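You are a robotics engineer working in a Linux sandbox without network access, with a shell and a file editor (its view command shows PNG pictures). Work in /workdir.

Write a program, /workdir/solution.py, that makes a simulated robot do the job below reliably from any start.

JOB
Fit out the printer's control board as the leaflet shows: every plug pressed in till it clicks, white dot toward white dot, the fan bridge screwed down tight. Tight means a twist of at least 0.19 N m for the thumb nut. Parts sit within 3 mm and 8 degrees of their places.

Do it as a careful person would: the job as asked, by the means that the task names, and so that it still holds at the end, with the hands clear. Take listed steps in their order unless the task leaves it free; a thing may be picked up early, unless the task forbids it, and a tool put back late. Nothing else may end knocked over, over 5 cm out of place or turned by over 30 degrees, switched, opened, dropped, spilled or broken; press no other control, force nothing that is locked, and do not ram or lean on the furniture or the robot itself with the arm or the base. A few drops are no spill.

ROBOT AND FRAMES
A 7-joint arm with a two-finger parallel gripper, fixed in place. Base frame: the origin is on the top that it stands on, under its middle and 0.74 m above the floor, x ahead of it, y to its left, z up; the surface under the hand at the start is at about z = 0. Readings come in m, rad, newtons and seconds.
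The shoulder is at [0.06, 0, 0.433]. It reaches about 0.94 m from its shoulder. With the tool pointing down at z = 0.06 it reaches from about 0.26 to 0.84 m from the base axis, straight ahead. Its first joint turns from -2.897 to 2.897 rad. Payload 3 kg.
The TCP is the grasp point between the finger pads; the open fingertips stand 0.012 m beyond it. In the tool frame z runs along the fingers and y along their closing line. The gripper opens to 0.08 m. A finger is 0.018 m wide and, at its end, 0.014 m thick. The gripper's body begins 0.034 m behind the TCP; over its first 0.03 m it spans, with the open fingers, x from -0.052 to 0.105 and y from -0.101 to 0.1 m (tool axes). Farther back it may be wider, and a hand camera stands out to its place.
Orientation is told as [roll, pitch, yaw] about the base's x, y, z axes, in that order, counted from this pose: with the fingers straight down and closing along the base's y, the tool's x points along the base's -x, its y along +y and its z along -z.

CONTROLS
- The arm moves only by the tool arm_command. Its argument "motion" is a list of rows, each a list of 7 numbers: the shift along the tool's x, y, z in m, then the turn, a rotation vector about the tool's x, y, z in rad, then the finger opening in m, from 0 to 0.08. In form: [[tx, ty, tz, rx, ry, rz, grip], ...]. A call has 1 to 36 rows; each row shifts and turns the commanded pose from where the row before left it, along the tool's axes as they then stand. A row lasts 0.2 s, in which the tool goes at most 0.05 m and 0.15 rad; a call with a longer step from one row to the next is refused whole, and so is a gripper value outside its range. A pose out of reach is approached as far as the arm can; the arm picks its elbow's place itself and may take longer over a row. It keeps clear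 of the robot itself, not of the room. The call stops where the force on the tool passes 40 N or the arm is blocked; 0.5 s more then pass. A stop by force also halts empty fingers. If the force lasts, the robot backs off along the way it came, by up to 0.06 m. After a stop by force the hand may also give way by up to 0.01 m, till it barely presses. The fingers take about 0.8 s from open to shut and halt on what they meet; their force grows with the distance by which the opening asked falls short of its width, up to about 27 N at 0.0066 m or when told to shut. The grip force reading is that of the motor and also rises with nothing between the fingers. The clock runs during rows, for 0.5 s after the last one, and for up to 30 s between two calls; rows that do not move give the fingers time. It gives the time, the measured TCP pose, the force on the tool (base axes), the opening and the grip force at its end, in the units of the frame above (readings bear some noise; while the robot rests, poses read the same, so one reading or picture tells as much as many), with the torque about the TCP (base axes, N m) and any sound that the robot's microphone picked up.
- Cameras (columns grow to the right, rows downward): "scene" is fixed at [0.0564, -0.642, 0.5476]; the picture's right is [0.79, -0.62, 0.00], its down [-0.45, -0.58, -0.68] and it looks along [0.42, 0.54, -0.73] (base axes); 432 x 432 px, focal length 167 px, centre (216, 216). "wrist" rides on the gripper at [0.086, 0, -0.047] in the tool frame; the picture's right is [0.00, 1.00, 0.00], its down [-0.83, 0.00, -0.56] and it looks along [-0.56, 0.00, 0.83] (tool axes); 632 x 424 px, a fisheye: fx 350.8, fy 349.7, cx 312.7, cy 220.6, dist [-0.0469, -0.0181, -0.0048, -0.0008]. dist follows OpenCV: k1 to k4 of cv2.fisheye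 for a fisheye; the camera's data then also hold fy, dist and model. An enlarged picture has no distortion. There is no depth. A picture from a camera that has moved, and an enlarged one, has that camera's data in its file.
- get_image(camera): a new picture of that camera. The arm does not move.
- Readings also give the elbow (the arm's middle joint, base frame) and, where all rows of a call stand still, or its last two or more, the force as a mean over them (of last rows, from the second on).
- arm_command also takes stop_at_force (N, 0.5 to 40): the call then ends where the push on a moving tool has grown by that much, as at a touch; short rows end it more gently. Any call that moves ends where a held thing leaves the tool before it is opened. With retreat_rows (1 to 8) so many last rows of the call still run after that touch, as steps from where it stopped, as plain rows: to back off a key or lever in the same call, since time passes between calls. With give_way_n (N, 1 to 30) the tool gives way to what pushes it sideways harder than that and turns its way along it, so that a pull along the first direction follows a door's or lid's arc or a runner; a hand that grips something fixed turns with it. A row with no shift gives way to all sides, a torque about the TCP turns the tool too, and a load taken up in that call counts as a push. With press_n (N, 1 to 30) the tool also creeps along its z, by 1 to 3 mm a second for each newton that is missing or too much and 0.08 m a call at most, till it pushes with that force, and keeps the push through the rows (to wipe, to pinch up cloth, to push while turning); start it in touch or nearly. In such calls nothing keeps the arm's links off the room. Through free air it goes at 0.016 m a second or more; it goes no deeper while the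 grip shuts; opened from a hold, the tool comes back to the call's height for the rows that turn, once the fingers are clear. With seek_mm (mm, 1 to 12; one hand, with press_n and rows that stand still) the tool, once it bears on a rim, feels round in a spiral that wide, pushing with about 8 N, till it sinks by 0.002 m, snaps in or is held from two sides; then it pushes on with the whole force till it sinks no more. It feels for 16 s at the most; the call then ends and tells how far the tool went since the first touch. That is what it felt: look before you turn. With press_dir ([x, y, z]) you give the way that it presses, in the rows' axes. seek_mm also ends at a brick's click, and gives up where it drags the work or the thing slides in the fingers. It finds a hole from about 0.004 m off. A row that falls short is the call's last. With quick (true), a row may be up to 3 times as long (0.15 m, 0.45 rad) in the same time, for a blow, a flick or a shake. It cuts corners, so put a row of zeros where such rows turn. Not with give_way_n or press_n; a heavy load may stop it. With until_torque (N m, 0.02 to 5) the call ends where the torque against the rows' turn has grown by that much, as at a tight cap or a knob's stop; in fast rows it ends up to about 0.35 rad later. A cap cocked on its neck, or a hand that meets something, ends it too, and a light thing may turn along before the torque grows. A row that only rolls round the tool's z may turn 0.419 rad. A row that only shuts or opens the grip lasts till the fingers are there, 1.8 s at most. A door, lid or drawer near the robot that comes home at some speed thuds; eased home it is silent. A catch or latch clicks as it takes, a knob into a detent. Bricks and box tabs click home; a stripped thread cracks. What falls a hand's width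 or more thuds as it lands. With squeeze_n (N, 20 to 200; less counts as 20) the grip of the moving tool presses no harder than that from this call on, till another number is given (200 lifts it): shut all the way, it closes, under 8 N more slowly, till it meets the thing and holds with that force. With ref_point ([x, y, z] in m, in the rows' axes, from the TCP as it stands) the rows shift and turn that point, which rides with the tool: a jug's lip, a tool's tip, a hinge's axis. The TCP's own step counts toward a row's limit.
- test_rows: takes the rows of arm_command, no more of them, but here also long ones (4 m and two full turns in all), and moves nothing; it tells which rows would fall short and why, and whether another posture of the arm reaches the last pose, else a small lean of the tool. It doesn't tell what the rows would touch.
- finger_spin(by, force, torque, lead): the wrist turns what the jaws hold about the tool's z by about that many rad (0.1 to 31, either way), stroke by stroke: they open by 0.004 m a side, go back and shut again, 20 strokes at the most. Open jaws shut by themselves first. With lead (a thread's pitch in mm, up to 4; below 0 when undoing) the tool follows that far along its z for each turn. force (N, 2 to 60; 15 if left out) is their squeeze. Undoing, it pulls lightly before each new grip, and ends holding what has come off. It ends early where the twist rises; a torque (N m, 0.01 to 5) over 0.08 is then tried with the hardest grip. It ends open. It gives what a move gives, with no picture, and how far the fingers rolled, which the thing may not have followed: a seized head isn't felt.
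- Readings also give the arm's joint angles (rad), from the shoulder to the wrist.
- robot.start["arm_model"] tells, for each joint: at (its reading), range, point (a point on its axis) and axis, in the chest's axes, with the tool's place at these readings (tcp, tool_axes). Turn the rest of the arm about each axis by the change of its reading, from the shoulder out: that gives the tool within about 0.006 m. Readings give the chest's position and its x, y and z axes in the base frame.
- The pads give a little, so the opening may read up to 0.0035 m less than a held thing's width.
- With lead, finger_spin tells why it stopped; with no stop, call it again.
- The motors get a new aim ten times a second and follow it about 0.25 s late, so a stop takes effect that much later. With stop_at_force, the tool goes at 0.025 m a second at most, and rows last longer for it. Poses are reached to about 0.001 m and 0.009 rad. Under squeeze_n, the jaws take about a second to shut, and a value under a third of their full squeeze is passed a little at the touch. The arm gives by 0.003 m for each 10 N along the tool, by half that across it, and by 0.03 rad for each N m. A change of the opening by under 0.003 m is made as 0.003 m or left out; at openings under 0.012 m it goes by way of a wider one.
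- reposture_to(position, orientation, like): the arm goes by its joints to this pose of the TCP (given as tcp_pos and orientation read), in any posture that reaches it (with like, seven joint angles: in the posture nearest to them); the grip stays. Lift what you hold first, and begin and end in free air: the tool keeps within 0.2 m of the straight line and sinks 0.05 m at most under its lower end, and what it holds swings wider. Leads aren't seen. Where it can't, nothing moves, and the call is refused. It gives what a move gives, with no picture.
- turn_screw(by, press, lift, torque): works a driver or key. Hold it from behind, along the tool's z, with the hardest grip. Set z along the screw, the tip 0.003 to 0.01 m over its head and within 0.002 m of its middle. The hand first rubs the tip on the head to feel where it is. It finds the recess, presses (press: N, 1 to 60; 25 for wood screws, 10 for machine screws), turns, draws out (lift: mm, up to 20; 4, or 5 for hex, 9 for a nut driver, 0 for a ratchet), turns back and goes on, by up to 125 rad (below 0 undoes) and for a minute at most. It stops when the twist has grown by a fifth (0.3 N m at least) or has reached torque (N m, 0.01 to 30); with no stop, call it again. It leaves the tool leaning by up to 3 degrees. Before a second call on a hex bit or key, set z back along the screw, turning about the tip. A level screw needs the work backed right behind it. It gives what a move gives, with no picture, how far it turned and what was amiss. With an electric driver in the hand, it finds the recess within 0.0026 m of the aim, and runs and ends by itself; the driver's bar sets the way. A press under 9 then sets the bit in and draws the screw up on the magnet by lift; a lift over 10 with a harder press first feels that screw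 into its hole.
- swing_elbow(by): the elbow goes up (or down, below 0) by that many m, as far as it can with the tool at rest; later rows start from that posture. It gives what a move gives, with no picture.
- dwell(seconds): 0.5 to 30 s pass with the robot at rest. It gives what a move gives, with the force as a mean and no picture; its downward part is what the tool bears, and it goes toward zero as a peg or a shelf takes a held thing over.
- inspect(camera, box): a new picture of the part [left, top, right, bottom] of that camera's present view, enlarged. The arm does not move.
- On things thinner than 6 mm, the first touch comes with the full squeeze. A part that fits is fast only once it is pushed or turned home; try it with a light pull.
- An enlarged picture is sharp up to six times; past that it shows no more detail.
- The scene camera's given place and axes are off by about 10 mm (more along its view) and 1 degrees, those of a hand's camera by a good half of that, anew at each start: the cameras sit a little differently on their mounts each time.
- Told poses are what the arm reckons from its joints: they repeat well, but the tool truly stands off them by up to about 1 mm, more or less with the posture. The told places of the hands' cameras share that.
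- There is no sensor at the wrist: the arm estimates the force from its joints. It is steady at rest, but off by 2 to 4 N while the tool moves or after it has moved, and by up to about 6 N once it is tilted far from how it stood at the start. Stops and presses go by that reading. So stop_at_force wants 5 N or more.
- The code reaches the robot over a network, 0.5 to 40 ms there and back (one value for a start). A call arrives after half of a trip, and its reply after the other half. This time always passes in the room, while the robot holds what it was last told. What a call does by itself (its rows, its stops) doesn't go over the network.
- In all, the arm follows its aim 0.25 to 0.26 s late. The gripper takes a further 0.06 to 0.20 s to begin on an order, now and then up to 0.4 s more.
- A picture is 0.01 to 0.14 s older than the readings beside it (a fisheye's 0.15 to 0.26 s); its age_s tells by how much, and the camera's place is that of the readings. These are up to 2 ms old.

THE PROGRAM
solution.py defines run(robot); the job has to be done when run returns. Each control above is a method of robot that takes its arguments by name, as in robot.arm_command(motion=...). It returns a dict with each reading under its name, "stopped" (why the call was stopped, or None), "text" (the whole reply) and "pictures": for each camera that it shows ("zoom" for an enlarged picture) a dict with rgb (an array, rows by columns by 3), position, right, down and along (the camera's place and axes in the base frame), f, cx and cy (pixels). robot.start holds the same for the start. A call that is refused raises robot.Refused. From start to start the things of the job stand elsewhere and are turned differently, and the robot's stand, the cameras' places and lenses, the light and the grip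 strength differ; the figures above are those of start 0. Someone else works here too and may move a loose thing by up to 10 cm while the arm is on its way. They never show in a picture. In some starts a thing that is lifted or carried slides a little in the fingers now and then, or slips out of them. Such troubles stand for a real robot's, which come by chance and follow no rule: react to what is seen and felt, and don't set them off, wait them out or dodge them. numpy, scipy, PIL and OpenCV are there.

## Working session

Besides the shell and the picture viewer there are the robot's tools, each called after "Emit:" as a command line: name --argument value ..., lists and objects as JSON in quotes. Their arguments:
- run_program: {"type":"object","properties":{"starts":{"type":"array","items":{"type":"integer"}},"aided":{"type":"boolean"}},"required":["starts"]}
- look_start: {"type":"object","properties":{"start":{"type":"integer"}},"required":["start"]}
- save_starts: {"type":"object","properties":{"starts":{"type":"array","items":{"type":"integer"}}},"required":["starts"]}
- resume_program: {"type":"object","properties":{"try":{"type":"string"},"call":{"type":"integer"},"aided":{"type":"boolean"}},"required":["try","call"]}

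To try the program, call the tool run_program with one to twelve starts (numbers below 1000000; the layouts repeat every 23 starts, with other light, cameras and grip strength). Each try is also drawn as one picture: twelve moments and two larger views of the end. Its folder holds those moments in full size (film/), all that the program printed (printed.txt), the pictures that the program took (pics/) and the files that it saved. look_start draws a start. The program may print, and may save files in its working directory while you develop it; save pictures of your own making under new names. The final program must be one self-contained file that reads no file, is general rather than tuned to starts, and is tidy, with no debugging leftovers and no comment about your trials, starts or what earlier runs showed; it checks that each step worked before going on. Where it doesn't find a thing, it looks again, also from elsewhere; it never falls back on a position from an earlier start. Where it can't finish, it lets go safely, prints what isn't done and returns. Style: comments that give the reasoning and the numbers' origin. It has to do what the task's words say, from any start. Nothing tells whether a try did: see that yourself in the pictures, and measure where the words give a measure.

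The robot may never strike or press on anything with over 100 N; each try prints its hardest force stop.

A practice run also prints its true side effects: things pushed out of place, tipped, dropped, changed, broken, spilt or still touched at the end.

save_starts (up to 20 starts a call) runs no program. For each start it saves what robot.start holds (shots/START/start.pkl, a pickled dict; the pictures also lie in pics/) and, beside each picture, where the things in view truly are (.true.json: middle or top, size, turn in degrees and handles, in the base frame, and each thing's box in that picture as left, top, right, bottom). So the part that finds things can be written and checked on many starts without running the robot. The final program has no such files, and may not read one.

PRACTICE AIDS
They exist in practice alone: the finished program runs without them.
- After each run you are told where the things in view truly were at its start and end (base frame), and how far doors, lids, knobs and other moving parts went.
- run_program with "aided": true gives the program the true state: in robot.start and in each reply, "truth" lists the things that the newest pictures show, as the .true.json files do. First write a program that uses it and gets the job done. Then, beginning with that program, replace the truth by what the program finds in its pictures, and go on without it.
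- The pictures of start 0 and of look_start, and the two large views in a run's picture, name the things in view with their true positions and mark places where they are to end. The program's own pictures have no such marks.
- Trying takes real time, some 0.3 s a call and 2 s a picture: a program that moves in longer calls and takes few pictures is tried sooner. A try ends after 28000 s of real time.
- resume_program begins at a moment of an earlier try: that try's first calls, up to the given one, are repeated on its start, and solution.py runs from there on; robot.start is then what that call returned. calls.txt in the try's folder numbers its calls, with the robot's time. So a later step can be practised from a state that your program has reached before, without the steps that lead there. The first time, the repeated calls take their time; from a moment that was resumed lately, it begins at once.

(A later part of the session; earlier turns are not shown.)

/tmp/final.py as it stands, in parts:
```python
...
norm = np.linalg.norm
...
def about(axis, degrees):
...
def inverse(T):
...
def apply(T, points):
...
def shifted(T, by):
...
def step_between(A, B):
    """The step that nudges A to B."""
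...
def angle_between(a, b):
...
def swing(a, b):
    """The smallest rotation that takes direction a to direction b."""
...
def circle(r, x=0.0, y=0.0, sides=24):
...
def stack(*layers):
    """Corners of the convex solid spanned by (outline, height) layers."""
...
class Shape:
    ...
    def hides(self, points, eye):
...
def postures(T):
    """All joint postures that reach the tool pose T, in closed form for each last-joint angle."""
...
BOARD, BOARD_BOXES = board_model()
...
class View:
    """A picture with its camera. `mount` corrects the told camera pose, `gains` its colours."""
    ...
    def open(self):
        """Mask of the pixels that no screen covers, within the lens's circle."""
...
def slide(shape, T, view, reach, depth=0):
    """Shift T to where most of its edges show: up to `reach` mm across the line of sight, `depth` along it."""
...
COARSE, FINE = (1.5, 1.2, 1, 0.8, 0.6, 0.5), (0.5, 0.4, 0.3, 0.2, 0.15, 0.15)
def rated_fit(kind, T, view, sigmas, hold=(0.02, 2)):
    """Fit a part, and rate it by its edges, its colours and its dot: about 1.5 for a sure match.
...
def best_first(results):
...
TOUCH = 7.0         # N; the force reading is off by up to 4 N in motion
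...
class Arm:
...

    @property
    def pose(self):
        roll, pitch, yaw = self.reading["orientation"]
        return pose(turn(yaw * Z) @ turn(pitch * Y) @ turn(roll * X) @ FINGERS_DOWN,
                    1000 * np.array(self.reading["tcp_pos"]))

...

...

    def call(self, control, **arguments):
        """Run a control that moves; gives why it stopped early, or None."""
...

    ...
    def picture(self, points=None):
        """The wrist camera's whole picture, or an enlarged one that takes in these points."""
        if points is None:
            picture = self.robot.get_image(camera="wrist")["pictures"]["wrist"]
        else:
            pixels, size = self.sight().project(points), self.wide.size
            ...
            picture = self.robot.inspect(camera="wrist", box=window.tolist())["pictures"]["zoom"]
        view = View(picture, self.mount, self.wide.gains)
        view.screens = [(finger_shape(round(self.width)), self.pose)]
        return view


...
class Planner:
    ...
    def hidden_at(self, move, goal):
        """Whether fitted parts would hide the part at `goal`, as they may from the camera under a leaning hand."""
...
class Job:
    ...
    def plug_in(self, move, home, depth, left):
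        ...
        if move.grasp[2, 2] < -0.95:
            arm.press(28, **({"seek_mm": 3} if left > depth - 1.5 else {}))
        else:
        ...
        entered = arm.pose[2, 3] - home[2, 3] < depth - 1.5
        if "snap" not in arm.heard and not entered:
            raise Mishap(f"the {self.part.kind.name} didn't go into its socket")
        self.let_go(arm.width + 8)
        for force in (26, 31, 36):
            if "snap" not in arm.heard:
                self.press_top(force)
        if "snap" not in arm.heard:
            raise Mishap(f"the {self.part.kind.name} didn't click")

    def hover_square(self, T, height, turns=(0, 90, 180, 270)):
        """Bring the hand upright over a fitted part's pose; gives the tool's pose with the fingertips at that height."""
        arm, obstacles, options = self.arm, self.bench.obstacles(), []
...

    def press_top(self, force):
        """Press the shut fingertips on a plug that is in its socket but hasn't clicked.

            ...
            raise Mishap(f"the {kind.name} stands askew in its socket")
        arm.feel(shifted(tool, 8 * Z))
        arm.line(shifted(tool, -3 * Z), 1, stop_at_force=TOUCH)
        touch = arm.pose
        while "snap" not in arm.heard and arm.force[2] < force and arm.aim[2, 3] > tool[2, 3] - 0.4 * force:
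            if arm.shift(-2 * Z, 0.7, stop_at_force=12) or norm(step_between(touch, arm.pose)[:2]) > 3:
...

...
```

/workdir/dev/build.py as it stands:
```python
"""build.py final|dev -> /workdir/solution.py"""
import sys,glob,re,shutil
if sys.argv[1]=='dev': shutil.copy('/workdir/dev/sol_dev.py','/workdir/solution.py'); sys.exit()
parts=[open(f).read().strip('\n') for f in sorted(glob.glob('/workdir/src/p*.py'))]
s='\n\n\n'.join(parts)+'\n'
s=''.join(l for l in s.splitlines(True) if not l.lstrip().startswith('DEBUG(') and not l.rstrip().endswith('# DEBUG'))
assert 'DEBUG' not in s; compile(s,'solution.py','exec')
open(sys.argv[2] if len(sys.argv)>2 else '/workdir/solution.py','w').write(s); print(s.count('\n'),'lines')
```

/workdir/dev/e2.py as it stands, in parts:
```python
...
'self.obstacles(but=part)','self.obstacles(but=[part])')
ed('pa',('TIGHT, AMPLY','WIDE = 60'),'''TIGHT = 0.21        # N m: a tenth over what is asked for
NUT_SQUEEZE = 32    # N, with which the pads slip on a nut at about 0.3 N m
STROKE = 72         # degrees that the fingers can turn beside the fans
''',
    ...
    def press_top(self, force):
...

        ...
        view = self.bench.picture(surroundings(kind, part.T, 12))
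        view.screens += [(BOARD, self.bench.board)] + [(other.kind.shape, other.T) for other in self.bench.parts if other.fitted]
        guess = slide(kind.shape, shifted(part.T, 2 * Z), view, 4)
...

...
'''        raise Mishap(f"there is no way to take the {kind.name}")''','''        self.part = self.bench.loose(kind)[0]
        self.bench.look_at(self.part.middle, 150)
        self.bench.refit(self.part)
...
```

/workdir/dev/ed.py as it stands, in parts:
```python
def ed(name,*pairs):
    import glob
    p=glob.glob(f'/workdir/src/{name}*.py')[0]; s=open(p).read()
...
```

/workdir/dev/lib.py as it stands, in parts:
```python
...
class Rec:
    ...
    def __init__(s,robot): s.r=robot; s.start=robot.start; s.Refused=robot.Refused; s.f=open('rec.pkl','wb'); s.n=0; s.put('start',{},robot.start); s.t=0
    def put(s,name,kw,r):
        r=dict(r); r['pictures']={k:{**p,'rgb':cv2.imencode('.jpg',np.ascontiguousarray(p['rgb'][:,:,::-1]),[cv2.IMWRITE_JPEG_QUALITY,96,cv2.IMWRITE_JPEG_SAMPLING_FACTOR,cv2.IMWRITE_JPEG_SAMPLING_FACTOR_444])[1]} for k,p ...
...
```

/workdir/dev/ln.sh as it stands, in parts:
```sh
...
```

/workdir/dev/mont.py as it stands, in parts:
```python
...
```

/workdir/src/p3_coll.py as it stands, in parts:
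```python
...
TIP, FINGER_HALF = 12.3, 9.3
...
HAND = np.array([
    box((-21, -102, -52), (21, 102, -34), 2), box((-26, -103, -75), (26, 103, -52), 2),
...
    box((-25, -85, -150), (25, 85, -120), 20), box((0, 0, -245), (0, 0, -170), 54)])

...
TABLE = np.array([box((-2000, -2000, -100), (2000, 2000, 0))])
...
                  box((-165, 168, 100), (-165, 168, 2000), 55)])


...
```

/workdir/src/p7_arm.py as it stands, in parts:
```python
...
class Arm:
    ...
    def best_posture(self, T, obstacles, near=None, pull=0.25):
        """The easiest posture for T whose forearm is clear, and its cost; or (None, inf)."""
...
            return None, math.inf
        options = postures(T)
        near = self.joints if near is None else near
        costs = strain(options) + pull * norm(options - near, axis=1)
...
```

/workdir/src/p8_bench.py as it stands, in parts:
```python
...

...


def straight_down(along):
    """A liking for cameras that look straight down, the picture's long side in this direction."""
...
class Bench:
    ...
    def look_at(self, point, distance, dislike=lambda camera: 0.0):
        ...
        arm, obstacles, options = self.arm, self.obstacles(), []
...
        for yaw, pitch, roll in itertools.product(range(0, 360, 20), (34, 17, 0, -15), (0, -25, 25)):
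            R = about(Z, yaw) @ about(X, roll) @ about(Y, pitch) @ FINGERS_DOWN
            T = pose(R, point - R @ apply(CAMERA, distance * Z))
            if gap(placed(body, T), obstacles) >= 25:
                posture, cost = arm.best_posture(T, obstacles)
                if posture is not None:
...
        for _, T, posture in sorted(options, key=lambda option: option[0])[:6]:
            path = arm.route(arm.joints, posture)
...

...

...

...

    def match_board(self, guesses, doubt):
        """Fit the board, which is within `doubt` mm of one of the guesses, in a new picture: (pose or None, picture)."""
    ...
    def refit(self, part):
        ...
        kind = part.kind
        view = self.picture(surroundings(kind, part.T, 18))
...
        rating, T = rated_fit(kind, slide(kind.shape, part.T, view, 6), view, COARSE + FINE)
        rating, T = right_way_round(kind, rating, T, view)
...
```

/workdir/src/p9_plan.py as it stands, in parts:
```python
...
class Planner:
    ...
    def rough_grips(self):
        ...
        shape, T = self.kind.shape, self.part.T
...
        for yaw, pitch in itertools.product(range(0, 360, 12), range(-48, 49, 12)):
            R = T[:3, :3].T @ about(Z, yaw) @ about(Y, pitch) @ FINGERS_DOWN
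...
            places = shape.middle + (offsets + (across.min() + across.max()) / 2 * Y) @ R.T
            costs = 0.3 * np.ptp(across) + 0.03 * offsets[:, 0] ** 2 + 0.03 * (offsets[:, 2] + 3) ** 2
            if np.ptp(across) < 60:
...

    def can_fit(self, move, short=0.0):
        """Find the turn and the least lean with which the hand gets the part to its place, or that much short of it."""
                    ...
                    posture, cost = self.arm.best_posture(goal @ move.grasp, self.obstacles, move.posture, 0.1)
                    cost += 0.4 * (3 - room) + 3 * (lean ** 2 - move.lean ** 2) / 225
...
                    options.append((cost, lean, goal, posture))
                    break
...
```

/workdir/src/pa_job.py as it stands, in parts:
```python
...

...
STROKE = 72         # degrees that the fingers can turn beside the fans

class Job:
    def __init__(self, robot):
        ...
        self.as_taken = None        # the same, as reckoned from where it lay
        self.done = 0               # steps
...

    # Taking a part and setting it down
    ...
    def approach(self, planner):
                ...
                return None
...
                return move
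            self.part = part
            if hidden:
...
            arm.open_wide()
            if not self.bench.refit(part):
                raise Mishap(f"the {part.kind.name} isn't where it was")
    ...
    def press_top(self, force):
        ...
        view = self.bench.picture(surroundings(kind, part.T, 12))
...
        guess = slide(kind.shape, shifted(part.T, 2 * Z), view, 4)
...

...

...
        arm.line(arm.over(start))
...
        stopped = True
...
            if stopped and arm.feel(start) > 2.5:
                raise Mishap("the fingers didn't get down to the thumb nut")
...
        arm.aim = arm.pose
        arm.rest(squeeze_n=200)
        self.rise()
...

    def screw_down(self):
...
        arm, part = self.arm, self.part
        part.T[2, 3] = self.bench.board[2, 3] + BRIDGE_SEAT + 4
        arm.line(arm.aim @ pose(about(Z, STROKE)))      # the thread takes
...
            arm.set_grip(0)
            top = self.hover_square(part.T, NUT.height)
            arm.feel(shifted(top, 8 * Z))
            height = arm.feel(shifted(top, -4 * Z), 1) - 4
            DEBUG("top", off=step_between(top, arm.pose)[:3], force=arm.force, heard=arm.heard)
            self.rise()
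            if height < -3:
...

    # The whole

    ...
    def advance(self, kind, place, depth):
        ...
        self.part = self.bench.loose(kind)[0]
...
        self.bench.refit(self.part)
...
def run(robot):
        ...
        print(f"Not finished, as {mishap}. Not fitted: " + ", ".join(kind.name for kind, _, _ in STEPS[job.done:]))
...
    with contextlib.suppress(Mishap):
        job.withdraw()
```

```bash
cd /workdir/dev && cat > e3.py <<'EOF'
from ed import ed
ed('p3','''# The table; the plate that the arm stands on, which overhangs it; the arm's own trunk; its mast.
TABLE = np.array([box((-2000, -2000, -100), (2000, 2000, 0))])
STAND = np.array([box((-300, -130, 72), (147, 222, 103), 4), box((-300, -95, 0), (100, 185, 72)),
                  box((-20, 0, 100), (60, 0, 170), 75), box((60, 0, 100), (60, 0, 440), 75),
                  box((-165, 168, 100), (-165, 168, 2000), 55)])
''','''# The table; the arm's own trunk; the plate that it stands on, which overhangs the table; its mast.
TABLE = np.array([box((-2000, -2000, -100), (2000, 2000, 0))])
TRUNK = np.array([box((-20, 0, 100), (60, 0, 170), 75), box((60, 0, 100), (60, 0, 440), 75)])
STAND = np.array([*TRUNK, box((-300, -130, 72), (147, 222, 103), 4), box((-300, -95, 0), (100, 185, 72)),
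                  box((-165, 168, 100), (-165, 168, 2000), 55)])
''',
'''HAND = np.array([
''','''OUTRIGGERS = np.array([box((-12, -13, -12), (12, 13, 12), 2, pose(about(Y, -34.3), (92, 0, -66))),   # camera
                       box((-52, -17, -83), (-26, 17, -45), 2)])                # block opposite to it
HAND = np.array([
''',
'''    box((-32, -104, -126), (32, 104, -75), 2),
    box((-52, -17, -83), (-26, 17, -45), 2),                                # block opposite the camera
    box((-12, -13, -12), (12, 13, 12), 2, pose(about(Y, -34.3), (92, 0, -66))),   # camera
    box((26, -7, -100), (85, 7, -68), 2),                                   # its bracket
''','''    box((-32, -104, -126), (32, 104, -75), 2), *OUTRIGGERS,
    box((26, -7, -100), (85, 7, -68), 2),                                       # the camera's bracket
''')
ed('p7','''        options = postures(T)
        near = self.joints''','''        if gap(placed(OUTRIGGERS, T), TRUNK) < 24:      # the robot won't bring them nearer
            return None, math.inf
        options = postures(T)
        near = self.joints''')
ed('p8','''    def match_board(self''','''    def neighbours(self, part):
        return [(other.kind.shape, other.T) for other in self.parts if other is not part]

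    def hidden(self, part, T, tool):
        """How much of a part at the pose T other things hide from the camera, with the hand at `tool`."""
        points = apply(T, part.kind.shape.points[::len(part.kind.shape.points) // 30])
        return hidden_share(points, apply(tool, CAMERA[:3, 3]), self.screens() + self.neighbours(part))

    def look_closely(self, part):
        self.look_at(part.middle, 170, lambda camera: 12 * self.hidden(part, part.T, camera @ inverse(CAMERA)))

    def match_board(self''',
'''def straight_down(along):''','''def hidden_share(points, eye, screens):
    return np.any([shape.hides(apply(inverse(T), points), apply(inverse(T), eye)) for shape, T in screens], axis=0).mean()


def straight_down(along):''',
('''            camera = T @ CAMERA
            ring =''','''        for _, T, posture in sorted(options'''),
'''            if gap(placed(body, T), obstacles) >= 25:
                posture, cost = arm.best_posture(T, obstacles)
                if posture is not None:
                    cost += 12 * hidden_share(ring, apply(T, CAMERA[:3, 3]), self.screens()) + abs(roll) / 80
                    options.append((cost + dislike(T @ CAMERA), T, posture))
''',
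'''        body = arm.body()
        for yaw''','''        body, ring = arm.body(), point + stack((circle(15, sides=4), 0))
        for yaw''',
'''        view = self.picture(surroundings(kind, part.T, 18))
''','''        view = self.picture(surroundings(kind, part.T, 18))
        view.screens += self.neighbours(part)
''')
ed('p9',('''    def hidden_at(self''','''    def can_fit(self'''),'',
'''                    cost += 0.4 * (3 - room) + 3 * (lean ** 2 - move.lean ** 2) / 225 + 5 * self.hidden_at(move, goal)
''','''                    cost += 0.4 * (3 - room) + 3 * (lean ** 2 - move.lean ** 2) / 225
                    # Under a leaning hand the camera is so low that fitted parts may hide this one.
                    cost += 10 * max(0, self.bench.hidden(self.part, goal, goal @ move.grasp) - 0.5)
''',
('''        offsets = np.array([(u, 0, w) for u in range(-8, 9, 2)''','''            costs = 0.3 * np.ptp'''),
'''        grid = np.array([(u, 0, w) for u in range(-8, 9, 2) for w in range(-18, 3, 2)], float)
        for yaw, pitch in itertools.product(range(0, 360, 12), range(-48, 49, 12)):
            R = T[:3, :3].T @ about(Z, yaw) @ about(Y, pitch) @ FINGERS_DOWN
            _, across, along = ((shape.corners - shape.middle) @ R).T
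            offsets = grid[grid[:, 2] + TIP > min(along.min() + 8, 0)]      # the tips reach the middle, or 8 mm deep
            places = shape.middle + (offsets + (across.min() + across.max()) / 2 * Y) @ R.T
''')
ed('pa','''TIGHT = 0.21        # N m: a tenth over what is asked for
NUT_SQUEEZE = 32    # N, with which the pads slip on a nut at about 0.3 N m
''','''TIGHT = 0.24        # N m: the 0.19 asked for, and the 0.05 by which the reading wanders in a short roll
NUT_SQUEEZE = 30    # N, with which the pads slip on a nut at about 0.35 N m
''',
'''        self.done = 0               # steps
''','''        self.done = 0               # steps
        self.loose_nuts = 0         # that are on their thread but didn't prove tight
''',
'''            if looks == 3:
                return move
            self.part = part
            arm.open_wide()
''','''            hidden = self.bench.hidden(part, part.T, arm.pose) > 0.3
            if looks == 3 or (looks and hidden):
                return move
            self.part = part
            if hidden:
                self.bench.look_closely(part)
            arm.open_wide()
''',
'self.bench.look_at(self.part.middle, 150)','self.bench.look_closely(self.part)',
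'''[(BOARD, self.bench.board)] + [(other.kind.shape, other.T) for other in self.bench.parts if other.fitted]''','''[(BOARD, self.bench.board)] + self.bench.neighbours(part)''',
('''    def screw_down(self''','''    # The whole'''),'''    def roll(self, rows, **options):
        """Rows of (degrees about the tool's z, opening)."""
        return self.arm.call("arm_command", motion=[[0, 0, 0, 0, 0, math.radians(a), grip / 1000] for a, grip in rows], **options)

    def spin_nut(self, strokes):
        """Turn the nut stroke by stroke, on which the pads slip once it is tight; gives whether it then resists enough."""
        arm, apart = self.arm, 33       # 4 mm clear of the nut on each side
        arm.set_grip(apart)
        start = self.hover_square(self.part.T, 6.5, (0, 180)) @ pose(about(Z, -STROKE / 2))
        arm.line(arm.over(start))
        stroke = [(0, 0)] + [(STROKE / 4, 0)] * 4 + [(0, apart)] + [(-STROKE / 4, apart)] * 4 + [(0, apart)]
        # The last rows set the joints going the way of the test, as their friction shifts the reading.
        stopped = True
        for rows in [stroke * 3] * (strokes // 3) + [[(9, apart)] * 2 + [(0, 0)] * 2]:
            if stopped and arm.feel(start) > 2.5:
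                raise Mishap("the fingers didn't get down to the thumb nut")
            stopped = self.roll(rows, squeeze_n=NUT_SQUEEZE)
        stopped = self.roll([(4, 0)] * 4, until_torque=TIGHT)
        DEBUG("spin", stopped=stopped, off=step_between(start, arm.pose), heard=arm.heard, width=arm.width)
        arm.aim = arm.pose
        arm.rest(squeeze_n=200)
        self.rise()
        return "torque grew" in (stopped or "")

    def screw_down(self):
        """Screw the nut down till it is tight, and feel that it then sits on the bridge."""
        arm, part = self.arm, self.part
        part.T[2, 3] = self.bench.board[2, 3] + BRIDGE_SEAT + 4
        arm.line(arm.aim @ pose(about(Z, STROKE)))      # the thread takes
        self.let_go(arm.width + 9)
        for strokes in (33, 6, 12, 33):                 # the thread's six turns take 31
            tight = self.spin_nut(strokes)
            arm.set_grip(0)
            top = self.hover_square(part.T, NUT.height)
            arm.feel(shifted(top, 8 * Z))
            height = arm.feel(shifted(top, -4 * Z), 1) - 4
            DEBUG("top", off=step_between(top, arm.pose)[:3], force=arm.force, heard=arm.heard)
            self.rise()
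            if height < -3:
                raise Mishap("the thumb nut isn't on its post")
            if tight and height < 2:
                return
        self.loose_nuts += 1

''',
'''    with contextlib.suppress(Mishap):
        job.withdraw()''','''    if job.loose_nuts:
        print(f"Not finished: {job.loose_nuts} of the thumb nuts didn't get tight.")
    with contextlib.suppress(Mishap):
        job.withdraw()''')
EOF
python e3.py; sed -i 's/arm, apart = self.arm, 33 /arm, free = self.arm, 33  /; s/arm.set_grip(apart)/arm.set_grip(free)/; s/, apart)/, free)/g' ../src/pa_job.py; grep -n "free" ../src/pa_job.py; python t_off.py 025_start14 385 4; python t_off.py 025_start30 386 3; cd ..; dev/ln.sh 025_start32 312 345 | grep -v -E "depth|scan"
```

```text
301:        arm, free = self.arm, 33        # 4 mm clear of the nut on each side
302:        arm.set_grip(free)
305:        stroke = [(0, 0)] + [(STROKE / 4, 0)] * 4 + [(0, free)] + [(-STROKE / 4, free)] * 4 + [(0, free)]
308:        for rows in [stroke * 3] * (strokes // 3) + [[(9, free)] * 2 + [(0, 0)] * 2]:
green plug [('green plug', array([165.,  38.,   7.]), array([ 1., -0.,  0.]))]
green plug aside False slack 0.0 0 1.8
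green plug aside False slack 1.5 0 5.1
green plug aside False slack 3 0 6.8
green plug []
[312 c512] push off=[1.76 0.14 1.54] force=[-3.3 -0.8 21] heard=
[313 c513] push off=[1.76 0.14 1.44] force=[-6.5 -1. 27] heard=
[314 c514] push off=[1.76 0.14 1.34] force=[-8.5 -1.4 32] heard=
[315 c514] top off=[1.76 0.14 1.34] force=[-8.5 -1.4 32] heard=
[316 c517] before yellow fuse [511 110 22] up [-0.11 0.01 0.99] ratings=[1.6] off=[2.87 -0.07 0.9 ] lean=6.53
[317 c520] push off=[0.36 -0.06 1.74] force=[-1.7 -1.4 6. ] heard=
[318 c521] push off=[0.46 -0.06 1.54] force=[-1.6 -3.2 10] heard=
[319 c522] push off=[1.26 0.04 1.54] force=[-1.7 -1.7 15] heard=
[320 c523] push off=[1.56 -0.06 1.34] force=[-3.6 -2. 20] heard=
[321 c524] push off=[1.56 -0.06 1.24] force=[-5.6 -2.5 26] heard=
[322 c525] push off=[1.56 0.04 1.24] force=[-7.5 -2.9 31] heard=
[323 c526] push off=[1.56 0.04 1.14] force=[-9.4 -3.5 37] heard=
[324 c526] top off=[1.56 0.04 1.14] force=[-9.4 -3.5 37] heard=
[325 c527] MISHAP text=the yellow fuse didn't click at=[509 110 78] t=753
[326 c533] board score=0.55 step=[-1.06 -3.1 0.3 ]
[328 c534] examine yellow fuse [510 110 21] up [-0.15 0. 0.99] ratings=[1.67]
[329 c534] plan yellow fuse purpose=fit cost=1.47 lean=0 width=19 opening=35 tcp=[1.5 0. 21 ] up=[0.15 0. -0.99] d=[192 102]
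[330 c536] refit yellow fuse [511 108 22] up [-0.15 -0. 0.99] ratings=[1.62 1.62] dot=0 change=[0.55 -1.12 3.07 -0.2 0.36 0.22] settle=-3.04
[331 c536] plan yellow fuse purpose=fit cost=1.46 lean=0 width=19 opening=35 tcp=[0. 0. 19] up=[0.15 -0. -0.99] d=[1.24 0.43]
[332 c539] grip off=[0.43 0.83 0.16] width=18 want=19 force=[-0.7 1.4 1.9] ff=26
[333 c542] held yellow fuse [508 110 78 ] up [0.01 0.01 1. ] ratings=[1.27 0.82 1.12 1.08 1.03 0.19 0.77] change=[0.52 0.46 -0.18 -0.67 -0.74 0.3 ]
[335 c545] held yellow fuse [510 109 34] up [0.01 0. 1. ] ratings=[1.45] change=[-0.29 0.02 -0.28 -0.07 -0.74 -0.09]
[337 c545] place yellow fuse [510 109 34] up [0.01 0. 1. ] score=0.35 board=[-0.27 0.18 -0.37 0.05 -0.02 -0.1 ]
[338 c545] lineup off=[-0.13 0.7 0.43 -0.24 0.72 -0.26] lag=[0.03 0.7 0.63 -0.16 -0.02 -0.16]
[339 c547] held yellow fuse [509 110 28] up [0.01 -0. 1. ] ratings=[1.37] change=[0.6 0.25 -0.12 -0.01 -0.32 -0.08]
[341 c547] place yellow fuse [509 110 28 ] up [0.01 -0. 1. ] score=0.59 board=[-0.29 0.05 -0.58 0.05 0.07 -0.01]
[342 c547] lineup off=[0.31 -0.12 0.43 0.2 0.42 -0.07] lag=[0.28 0.45 0.93 0.08 0.02 -0.06]
[343 c549] enter left=3.57 off=[0.45 -0.11 3.57] force=[0.3 -0.6 1.4] heard=
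[344 c550] press off=[-0.05 0.29 -0.43] force=[0.2 -0.2 1.3] heard=snap stopped=stopped in row 10: it sank and bears again, or is held from two sides; the commanded pose is now the measured one
[345 c552] DONE yellow fuse t=789Traceback (most recent call last):
  File "/workdir/dev/t_off.py", line 6, in <module>
    for pl in j.planners(kind,b.board@pose(p=place)):
              ~~~~~~~~~~^^^^^^^^^^^^^^^^^^^^^^^^^^^^
  File "/workdir/src/pa_job.py", line 38, in planners
    if part is not wanted[0] and bench.floor_at(part.middle) == BOARD_TOP:
                   ~~~~~~^^^
IndexError: list index out of range
```

```bash
cd /workdir/dev && cat > t_x.py <<'EOF'
from lib import *
np.set_printoptions(precision=1,suppress=True,linewidth=200)
j=offline('025_start14',385); b=j.bench; kind,place,depth=STEPS[j.done]
P=b.loose(kind)[0]; pl=Planner(b,P,b.board@pose(p=place)); print(P.T)
for T,R,places,widths,costs in pl.rough_grips():
    W=T[:3,:3]@R
    if abs(W[2,0]+.588)<.05 and W[0,2]<-.55:
        print('dir',W[:,2].round(2).tolist(),widths[0])
        for p in places:
            tool=T@pose(R,p)
            if tool[0,3]>170 and lowest(placed(fingers(30),tool),Z)>1:
                g=[min(gap(placed(h[None],shifted(tool,z*Z)),np.vstack([pl.obstacles,P.boxes])) for z in (0,30,60)) for h in HAND[:5]]
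                if min(g)>-2: print(tool[:3,3],np.array(g),round(gap(placed(OUTRIGGERS,tool),TRUNK,99),1),pl.can_take(Move(SHIFT,Z,T,pose(R,p),widths[0],0,0)))
EOF
python t_x.py | head -50; cat > t_end.py <<'EOF'
"""t_end.py RUNNO: offsets and tilts of the fitted parts from the last truths"""
from lib import *
import glob
for f in sorted(glob.glob(f'/workdir/runs/{sys.argv[1]}_*/rec.pkl')):
    L=[l[2]['truth'] for l in rec(f.split('/')[-2]) if l[2].get('truth')]
    if L: print(f.split('/')[-2],[(t['name'][:8],t['tilt']) for t in L[-1] if t['tilt']>2 and t['centre'][2]>.019])
EOF
python t_end.py 024; python t_end.py 025
```

```text
[[  0.    0.9  -0.4 169.7]
 [ -0.    0.4   0.9  27.7]
 [  1.   -0.    0.    7.5]
 [  0.    0.    0.    1. ]]
dir [-0.57, 0.12, -0.81] 23.80903786103187
[170.4  37.5  21.2] [-0.9  5.3 13.6  3.2 -1.4] 14.6 False
[172.   37.2  20. ] [ 0.7  6.9 15.1  2.   0.2] 16.2 False
[170.8  37.4  18.4] [-0.5  5.7 14.   0.4 -1. ] 15.0 False
[173.6  36.8  18.8] [ 2.3  8.5 16.7  0.8  1.7] 17.7 False
[172.4  37.1  17.2] [ 1.1  7.3 15.6 -0.8  0.6] 16.6 False
[175.1  36.5  17.6] [ 3.9 10.  17.2 -0.4  3.3] 19.3 False
[176.7  36.2  16.5] [ 5.4 11.6 15.4 -2.   4.9] 20.9 False
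dir [-0.59, 0.0, -0.81] 24.14813392802148
[170.3  38.3  21.2] [20.3 25.  25.   3.2  1.7] 17.7 True
[171.9  38.3  20. ] [21.9 25.  25.   2.   3.3] 19.3 True
[170.8  38.3  18.4] [20.8 25.  25.   0.4  2.1] 18.1 False
[173.6  38.3  18.8] [23.6 25.  25.   0.8  4.9] 20.9 False
[172.4  38.3  17.2] [22.4 25.  25.  -0.8  3.8] 19.8 False
[175.2  38.3  17.6] [24.8 25.  25.  -0.4  6.6] 22.6 False
[176.8  38.3  16.5] [23.1 25.  25.  -1.6  8.2] 24.2 False
dir [-0.57, -0.12, -0.81] 23.46991393736128
[170.2  39.   21.2] [-1.1  5.1 13.3  3.2 -1.7] 23.2 False
[171.7  39.4  20. ] [ 0.5  6.6 14.9  2.  -0.1] 24.9 False
[170.6  39.1  18.4] [-0.7  5.5 13.8  0.4 -1.2] 23.7 False
[173.3  39.7  18.8] [ 2.   8.2 16.5  0.8  1.5] 26.5 False
[172.2  39.5  17.2] [ 0.9  7.1 15.3 -0.8  0.4] 25.3 False
[174.9  40.   17.6] [ 3.6  9.8 18.1 -0.4  3.1] 28.1 False
[176.5  40.4  16.5] [ 5.2 11.4 19.7 -1.6  4.7] 29.7 False
024_start14 []
024_start20 [('red fuse', 4), ('yellow f', 5), ('wireless', 3), ('teal fir', 3)]
024_start6 [('red fuse', 8)]
025_start14 []
025_start25 [('red fuse', 5), ('yellow f', 6), ('wireless', 6)]
025_start26 [('red fuse', 5), ('yellow f', 5)]
025_start28 [('yellow f', 5), ('teal fir', 4)]
025_start30 []
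025_start31 []
025_start32 [('red fuse', 6), ('yellow f', 3), ('wireless', 6), ('teal fir', 4)]
025_start33 [('red fuse', 6), ('yellow f', 4)]
025_start34 [('teal fir', 3)]
025_start47 [('yellow f', 3), ('wireless', 5)]
```

```bash
cd /workdir/dev && cat > e3.py <<'EOF'
from ed import ed
ed('p7','TRUNK) < 24: ','TRUNK) < 21: ')
ed('p9','''        for yaw, pitch in itertools.product(range(0, 360, 12), range(-48, 49, 12)):
''','''        step = 6 if self.slack else 12
        for yaw, pitch in itertools.product(range(0, 360, step), range(-48, 49, step)):
''')
EOF
python e3.py; python t_off.py 025_start14 385 4; cd ..; dev/ln.sh 024_start6 324 327; cat > solution.py <<'EOF'
import sys; sys.path.insert(0,'/workdir/dev')
from lib import *
def run(robot):
    st=dict(robot.start); st['pictures']=robot.get_image(camera='wrist')['pictures']; robot.start=st
    j=Job(robot); restore(j,'024_start6',545); arm,b=j.arm,j.bench
    P=next(p for p in b.parts if p.kind is RED); b.parts.remove(P)
    def show(tag):
        t=[x for x in robot.get_image(camera='wrist')['truth'] if x['name']=='red fuse']
        print(tag,[(x['centre'],x['yaw'],x['tilt']) for x in t],round(arm.width,1),arm.force,arm.heard,(inverse(P.T)@arm.pose)[:3,3].round(1)); arm.heard=''
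    arm.set_grip(18); tool=j.hover_square(P.T,10,(90,270)); show('before')
    arm.feel(tool); arm.set_grip(0); arm.rest(2); show('gripped')
    arm.set_grip(18); show('open')
    for d in (1,2,-1,-2,0):
        arm.set_grip(0); arm.line(shifted(tool,d*P.T[:3,0])); arm.set_grip(18); show(f'shift {d}')
    arm.set_grip(0); arm.press(15); show('pressed'); arm.set_grip(18); show('open')
    j.rise(); robot.dwell(seconds=30); show('later')
EOF
```

```text
green plug [('green plug', array([165.,  38.,   7.]), array([ 1., -0.,  0.]))]
green plug aside False slack 0.0 0 1.9
green plug aside False slack 1.5 2 8.3
   shift 22.9 1 23.9 40 [12.51  6.37  9.41] [-0.59 -0.   -0.81] [171.86  38.84  20.  ]
   shift 24.7 2 23.9 40 [ 8.15 13.37  7.24] [-0.5  -0.   -0.87] [179.14  39.6   15.62]
[324 c542] enter left=4.29 off=[0.49 -0.02 4.29] force=[-0.3 0.2 2.3] heard=
[325 c543] press off=[0.99 0.28 -1.11] force=[-1.7 -0.3 15] heard=snap stopped=None
[326 c545] DONE red fuse t=789
[327 c545] plan yellow fuse purpose=fit cost=11 lean=4 width=19 opening=35 tcp=[-14 0. 16] up=[0.76 -0.02 -0.65] d=[242 136]
```

Emit:
resume_program --try "024_start6" --call 545 --aided true

```text
start 6: the program crashed; ended at 785 s after 2 calls; force stops 1, the hardest at 41 N; side effects: none; picture: runs/031_start6/film.png
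truly, at the start (base frame, m): fan bridge middle [0.344, 0.092, 0.007], turned -86.0 degrees; white spacer middle [0.467, 0.103, 0.017], turned -8.0 degrees; white spacer middle [0.603, 0.391, 0.017], turned -34.0 degrees; blue motor driver middle [0.191, 0.387, 0.008], turned 134.0 degrees; blue motor driver middle [-0.014, 0.324, 0.008], turned 161.0 degrees; blue motor driver middle [0.08, 0.368, 0.008], turned 177.0 degrees; blue motor driver middle [0.24, 0.159, 0.008], turned 148.0 degrees; gold motor driver middle [0.265, 0.238, 0.011], turned 144.0 degrees; green terminal plug middle [0.809, 0.186, 0.008], turned -10.0 degrees; green terminal plug middle [0.517, 0.159, 0.008], turned -170.0 degrees; green terminal plug middle [0.681, 0.157, 0.008], turned -86.0 degrees; red fuse middle [0.366, 0.385, 0.007], turned -84.0 degrees; yellow fuse middle [0.596, 0.116, 0.003], turned -119.0 degrees; orange relay middle [0.254, 0.316, 0.009], turned -174.0 degrees; wireless module middle [0.726, 0.297, 0.026], turned -5.0 degrees; teal firmware stick middle [0.696, 0.229, 0.027], turned -5.0 degrees
truly, at the end (base frame, m): fan bridge middle [0.344, 0.092, 0.007], turned -86.0 degrees; white spacer middle [0.603, 0.391, 0.017], turned -34.0 degrees; blue motor driver middle [0.336, 0.335, 0.023], turned 0.0 degrees; blue motor driver middle [-0.011, 0.319, 0.008], turned 156.0 degrees; blue motor driver middle [0.132, 0.431, 0.011], turned 125.0 degrees; blue motor driver middle [0.451, 0.334, 0.024], turned 180.0 degrees; gold motor driver middle [0.481, 0.337, 0.027], turned -2.0 degrees; green terminal plug middle [0.334, 0.26, 0.022], turned 0.0 degrees; red fuse middle [0.387, 0.26, 0.021], turned 0.0 degrees; orange relay middle [0.254, 0.316, 0.009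], turned -174.0 degrees; wireless module middle [0.726, 0.297, 0.026], turned -5.0 degrees; teal firmware stick middle [0.696, 0.229, 0.027], turned -5.0 degrees; thumb nut middle [0.25, 0.096, 0.007], turned 170.0 degrees; plug holder middle [0.654, 0.268, 0.006], turned -5.0 degrees; driver holder middle [0.14, 0.27, 0.006], turned 0.0 degrees; leaflet middle [0.403, 0.569, 0.133], turned 13.0 degrees
Traceback (most recent call last):
  File "solution.py", line 10, in run
    arm.set_grip(18); tool=j.hover_square(P.T,10,(90,270)); show('before')
                           ~~~~~~~~~~~~~~^^^^^^^^^^^^^^^^^
  File "/workdir/src/pa_job.py", line 263, in hover_square
    raise Mishap("there is no room for the hand over the board")
lib.Mishap: there is no room for the hand over the board
```

```bash
cd /workdir && python - <<'EOF'
s=open('solution.py').read()
s=s[:s.index("    arm.set_grip(18); tool")]+'''    arm.set_grip(28); tool=j.hover_square(P.T,10,(0,180)); show('before')
    arm.feel(tool); arm.set_grip(0); arm.rest(2); show('gripped')
    arm.set_grip(28); show('open')
    for a in (4,4,4,4,-4,-4):
        arm.set_grip(0); arm.line(P.T@pose(about(Y,a),2*Z)@pose(p=-2*Z)@inverse(P.T)@tool); show(f'turn {a}'); arm.set_grip(28); show('open'); arm.line(tool)
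    arm.set_grip(0); arm.press(20); show('pressed'); arm.set_grip(28); show('open')
    j.rise(); robot.dwell(seconds=30); robot.dwell(seconds=30); show('later')
'''
open('solution.py','w').write(s)
EOF
```

```text
(no output)
```

Emit:
resume_program --try "024_start6" --call 545 --aided true

```text
start 6: the program ran to its end; ended at 882 s after 56 calls; force stops 0; side effects: none; picture: runs/032_start6/film.png
truly, at the start (base frame, m): fan bridge middle [0.344, 0.092, 0.007], turned -86.0 degrees; white spacer middle [0.467, 0.103, 0.017], turned -8.0 degrees; white spacer middle [0.603, 0.391, 0.017], turned -34.0 degrees; blue motor driver middle [0.191, 0.387, 0.008], turned 134.0 degrees; blue motor driver middle [-0.014, 0.324, 0.008], turned 161.0 degrees; blue motor driver middle [0.08, 0.368, 0.008], turned 177.0 degrees; blue motor driver middle [0.24, 0.159, 0.008], turned 148.0 degrees; gold motor driver middle [0.265, 0.238, 0.011], turned 144.0 degrees; green terminal plug middle [0.809, 0.186, 0.008], turned -10.0 degrees; green terminal plug middle [0.517, 0.159, 0.008], turned -170.0 degrees; green terminal plug middle [0.681, 0.157, 0.008], turned -86.0 degrees; red fuse middle [0.366, 0.385, 0.007], turned -84.0 degrees; yellow fuse middle [0.596, 0.116, 0.003], turned -119.0 degrees; orange relay middle [0.254, 0.316, 0.009], turned -174.0 degrees; wireless module middle [0.726, 0.297, 0.026], turned -5.0 degrees; teal firmware stick middle [0.696, 0.229, 0.027], turned -5.0 degrees
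truly, at the end (base frame, m): fan bridge middle [0.344, 0.092, 0.007], turned -86.0 degrees; white spacer middle [0.467, 0.103, 0.017], turned -8.0 degrees; white spacer middle [0.603, 0.391, 0.017], turned -34.0 degrees; blue motor driver middle [0.336, 0.335, 0.023], turned 0.0 degrees; blue motor driver middle [-0.011, 0.319, 0.008], turned 156.0 degrees; blue motor driver middle [0.132, 0.431, 0.011], turned 125.0 degrees; blue motor driver middle [0.451, 0.334, 0.024], turned 180.0 degrees; gold motor driver middle [0.481, 0.337, 0.027], turned -2.0 degrees; green terminal plug middle [0.55, 0.189, 0.011], turned 175.0 degrees; green terminal plug middle [0.555, 0.172, 0.008], turned -174.0 degrees; green terminal plug middle [0.334, 0.26, 0.022], turned 0.0 degrees; red fuse middle [0.388, 0.26, 0.021], turned 0.0 degrees; orange relay middle [0.254, 0.316, 0.009], turned -174.0 degrees; wireless module middle [0.726, 0.297, 0.026], turned -5.0 degrees; teal firmware stick middle [0.696, 0.229, 0.027], turned -5.0 degrees; thumb nut middle [0.25, 0.096, 0.007], turned 170.0 degrees
before [([0.387, 0.26, 0.021], 0.0, 9)] 28.6 [-1.   1.7  0.7]  [ 0.  -0.4 68.9]
gripped [([0.387, 0.26, 0.021], 0.0, 9)] 17.9 [-0.8  1.1  0.4]  [-0.7  0.  22.1]
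open [([0.387, 0.26, 0.021], 0.0, 9)] 28.0 [-1.7  1.7  1. ]  [-0.4  0.2 22. ]
turn 4 [([0.387, 0.26, 0.021], 0.0, 12)] 17.9 [0.1 0.4 2.8]  [ 0.7  0.  21.8]
open [([0.387, 0.26, 0.021], 0.0, 9)] 28.0 [-1.1  1.2  0.7]  [ 0.7 -0.1 21.7]
turn 4 [([0.387, 0.26, 0.021], 0.0, 12)] 17.9 [1.2 1.  1.2]  [ 0.6  0.1 22.4]
open [([0.387, 0.26, 0.021], 0.0, 10)] 28.0 [-1.6  1.8  1.9]  [ 0.8  0.2 22.3]
turn 4 [([0.387, 0.26, 0.021], 0.0, 12)] 17.9 [-0.6  0.2  1.2]  [ 0.9  0.2 22.6]
open [([0.387, 0.26, 0.021], 0.0, 10)] 28.0 [-0.5  0.8 -0.2]  [ 0.9  0.3 22.6]
turn 4 [([0.387, 0.26, 0.021], 0.0, 12)] 17.9 [0.1 2.  1. ]  [ 0.9  0.3 22.7]
open [([0.387, 0.26, 0.021], 0.0, 10)] 28.0 [-0.3  1.6  0.3]  [ 0.9  0.4 22.6]
turn -4 [([0.387, 0.26, 0.021], 0.0, 6)] 17.9 [-0.5  2.   1.4]  [-1.4  0.2 22.6]
open [([0.387, 0.26, 0.021], 0.0, 6)] 28.0 [-0.3  1.3  0.7]  [-1.3  0.2 22.5]
turn -4 [([0.388, 0.26, 0.021], 0.0, 2)] 17.9 [0.3 1.6 0. ]  [-1.3  0.2 22.6]
open [([0.388, 0.26, 0.021], 0.0, 2)] 28.0 [-0.8  1.6  0.1]  [-1.2  0.1 22.6]
pressed [([0.388, 0.26, 0.021], 0.0, 2)] 17.9 [-4.6 -1.4 19.3]  [-0.3  0.2 22.1]
open [([0.388, 0.26, 0.021], 0.0, 2)] 28.0 [-0.3  1.6  1.4]  [-0.2  0.2 22. ]
later [([0.388, 0.26, 0.021], 0.0, 2)] 28.0 [-1.2  1.9  0.4]  [ 0.1  0.6 68.2]
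```

```bash
cd /workdir/dev && cat > e3.py <<'EOF'
from ed import ed
ed('pa','''        self.let_go(arm.width + 8)
        for force in (26, 31, 36):
            if "snap" not in arm.heard:
                self.press_top(force)
        if "snap" not in arm.heard:
            raise Mishap(f"the {self.part.kind.name} didn't click")
''','''        self.let_go(arm.width + 8)
        self.straighten()
        for force in (26, 31, 36):
            if not arm.clicked:
                self.press_top(force)
                self.straighten()
        if not arm.clicked:
            raise Mishap(f"the {self.part.kind.name} didn't click")
''',
'''        if "snap" not in arm.heard and not entered:''','''        if not arm.clicked and not entered:''',
('''    def press_top(self''','''        arm.feel(shifted(tool, 8 * Z))
        arm.line(shifted(tool, -3'''),'''    def see_plugged(self):
        """The axis of the plug that stands in its socket under the hand; None if it doesn't show there."""
        part, kind = self.part, self.part.kind
        view = self.bench.picture(surroundings(kind, part.T, 12))
        view.screens += [(BOARD, self.bench.board)] + self.bench.neighbours(part)
        guesses = [slide(kind.shape, part.T @ pose(about(Y, a), Z), view, 4) for a in ((0,) if kind.lean else (-5, 0, 5))]
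        rating, T = best_first(rated_fit(kind, guess, view, COARSE + FINE, (0.3, 20)) for guess in guesses)[0]
        DEBUG("plugged", view, kind, T, ratings=[rating], off=step_between(part.T, T)[:3], lean=angle_between(T[:3, 2], Z), true=[t["tilt"] for t in view.truth if t["name"].endswith(kind.name)])
        return T[:3, 2] if rating > 0.9 and angle_between(T[:3, 2], Z) < 20 and norm(step_between(part.T, T)[:2]) < 3.5 else None

    def straighten(self):
        """Take a thin plug from above, right it and press it: it can lean by 10 degrees in its socket, and stays as it is left."""
        arm, part, kind = self.arm, self.part, self.part.kind
        opening, pivot = 2 * kind.shape.high[1] + 9, apply(part.T, 2.5 * Z)
        for _ in range(0 if kind.lean else 3):
            arm.set_grip(opening)
            tool = self.hover_square(part.T, kind.height - 9, (0, 180))
            axis = self.see_plugged()
            if axis is None or (arm.clicked and angle_between(axis, Z) < 4):
                return
            R = swing(Z, axis)
            if arm.feel(pose(R, pivot - R @ pivot) @ tool) < 2.5:
                arm.set_grip(0)
                arm.line(tool, 1, stop_at_force=2 * TOUCH)
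                arm.press(10 if arm.clicked else PUSH)
                DEBUG("right", off=step_between(tool, arm.pose)[:3], force=arm.force, heard=arm.heard, width=arm.width)
            self.let_go(opening)

    def press_top(self, force):
        """Press the shut fingertips on a plug that is in its socket but hasn't clicked.

        Fingers that slid off under that force would strike the board. So the plug must be seen to
        stand straight, and the hand must not drift while the force builds up.
        """
        arm, kind = self.arm, self.part.kind
        arm.set_grip(0)
        tool = self.hover_square(self.part.T, kind.height)
        axis = self.see_plugged()
        if axis is None or angle_between(axis, Z) > 10:
            raise Mishap(f"the {kind.name} stands askew in its socket")
''',
'''while "snap" not in arm.heard and''','while not arm.clicked and',
'arm.press(28, **','arm.press(PUSH, **',
'''TIGHT = 0.24 ''','''PUSH = 28           # N; plugs take up to about 25
TIGHT = 0.24 ''')
ed('p7','''    def call(self, control''','''    @property
    def clicked(self):
        return "snap" in self.heard

    def call(self, control''',
'''        if points is None:
            picture = self.robot.get_image(camera="wrist")["pictures"]["wrist"]
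''','''        if points is None:
            picture = self.robot.get_image(camera="wrist")["pictures"]["wrist"]
''',
'''        view = View(picture, self.mount, self.wide.gains)
''','''        view = View(picture, self.mount, self.wide.gains)
        view.truth = self.robot.truth  # DEBUG
''')
EOF
python e3.py; sed -i 's/    def put(s,name,kw,r):/    def put(s,name,kw,r):\n        s.truth=r.get("truth") or []/' lib.py; sed -n 50,100p lib.py; cd ..; python dev/build.py final /tmp/final.py && python dev/build.py dev
```

```text
class Rec:
    """robot proxy that logs every call (pictures as jpg-free arrays) to log.pkl"""
    def __init__(s,robot): s.r=robot; s.start=robot.start; s.Refused=robot.Refused; s.f=open('rec.pkl','wb'); s.n=0; s.put('start',{},robot.start); s.t=0
    def put(s,name,kw,r):
        s.truth=r.get("truth") or []
        r=dict(r); r['pictures']={k:{**p,'rgb':cv2.imencode('.jpg',np.ascontiguousarray(p['rgb'][:,:,::-1]),[cv2.IMWRITE_JPEG_QUALITY,96,cv2.IMWRITE_JPEG_SAMPLING_FACTOR,cv2.IMWRITE_JPEG_SAMPLING_FACTOR_444])[1]} for k,p in (r.get('pictures') or {}).items()}
        pickle.dump((name,kw,r),s.f); s.f.flush()
    def __getattr__(s,name):
        def f(**kw):
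            t=time.time()
            try: r=getattr(s.r,name)(**kw)
            except s.Refused as e: print('REFUSED',name,kw,'from',_dbg['arm'].joints.tolist(),e,flush=True); raise
            s.t+=time.time()-t; s.n+=1; s.put(name,kw,r); return r
        return f
def rec(run):
    f=open(sorted(glob.glob(f'/workdir/runs/{run}*/rec.pkl'),key=len)[0],'rb'); L=[]
    while True:
        try: L.append(pickle.load(f))
        except EOFError: return L
def P_(l,k=None):
    p=l[2]['pictures']; p=p[k] if k else list(p.values())[-1]
    return {**p,'rgb':cv2.imdecode(p['rgb'],1)[:,:,::-1]}
_dbg={'n':0,'on':False,'robot':None}
def DEBUG(tag,view=None,kind=None,T=None,**kw):
    n=_dbg['n']=_dbg['n']+1; c=_dbg['robot'].n if _dbg['robot'] else 0
    f=lambda v: np.round(v,2) if not isinstance(v,str) and not (isinstance(v,list) and v and isinstance(v[0],str)) and v is not None else v
    print(f'[{n} c{c}] {tag}',kind.name if kind else '',*(() if T is None else (apply(T,kind.shape.middle).round(1),'up',T[2,:3])),*[f'{k}={f(v)}' for k,v in kw.items() if k[0]!='_' and k not in('point','floor','kinds')],flush=True)
    if _dbg['on'] and tag in('DONE','MISHAP','START'):
        j=_dbg['job']; os.makedirs('state',exist_ok=True); b=j.bench
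        pickle.dump(dict(board=b.board,leaflet=b.leaflet,holders=[h[2] for h in b.holders],bare=b.bare,parts=[(p.kind.name,p.T,p.rating,p.fitted,p.moves) for p in b.parts],mount=j.arm.mount,done=j.done,aim=j.arm.aim,grip=j.arm.grip,joints=j.arm.joints,failed=b.failed_grips),open(f'state/{c}.pkl','wb'))
    if _dbg['on'] and view is not None:
        os.makedirs('dbg',exist_ok=True)
        d=dict(tag=tag,kind=kind and kind.name,T=T,kw=kw,jpg=cv2.imencode('.jpg',np.ascontiguousarray(view.rgb[:,:,::-1]),[1,96,cv2.IMWRITE_JPEG_SAMPLING_FACTOR,cv2.IMWRITE_JPEG_SAMPLING_FACTOR_444])[1],cam=view.T,f=view.f,centre=view.centre,dist=view.dist,gains=view.gains,call=c,reading={k:v for k,v in _dbg['arm'].reading.items() if k not in('pictures','arm_model')})
        pickle.dump(d,open(f'dbg/{n:03d}.pkl','wb'))
def dbg(path):
    d=pickle.load(open(path,'rb')); C=d['cam']
    v=View(dict(rgb=cv2.imdecode(d['jpg'],1)[:,:,::-1],right=C[:3,0],down=C[:3,1],along=C[:3,2],position=C[:3,3]/1000,f=d['f'][0],fy=d['f'][1],cx=d['centre'][0],cy=d['centre'][1],dist=d['dist']),np.eye(4),d['gains'])
    a=Arm.__new__(Arm); a.reading=d['reading']; v.screens=[(finger_shape(round(a.width)),a.pose),(STAND_SHAPE,np.eye(4))]
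    d['tool']=a.pose; d['view']=v; d['kind']=KN.get(d['kind']); return d
KN={k.name:k for k in KINDS}
def audit(robot,j):
    """aided runs: where the parts truly are, in the true board's frame"""
    if 'truth' not in robot.start: return
    j.arm.set_grip(60); j.bench.look_at(j.bench.board[:3,3],300,straight_down(j.bench.board[:3,0])); seen={}
    DEBUG('final',j.bench.picture(apply(j.bench.board,rim(236,156,0,2))))
    for x in (-70,70):
        u=j.arm.sight().project(ball(apply(j.bench.board,(x,0,20)),75)); w=np.r_[np.maximum(u.min(0),0),np.minimum(u.max(0),j.arm.wide.size)]
        t=robot.inspect(camera='wrist',box=w.round().astype(int).tolist())['truth']; t=t['things'] if isinstance(t,dict) else t
        for x in t: seen[x['name'],tuple(x['centre'])]=x
    B=[x for x in seen.values() if 'board' in x['name']]; Bi=inverse(j.bench.board)
    print('AUDIT',' | '.join('%s %s %.0f'%(x['name'][:5],(apply(Bi,np.array(x['centre'])*1000)).round().astype(int).tolist(),(x.get('yaw',0)-heading(j.bench.board[:3,0])+180)%360-180) for x in sorted(seen.values(),key=lambda x:x['name'])))
2299 lines
```

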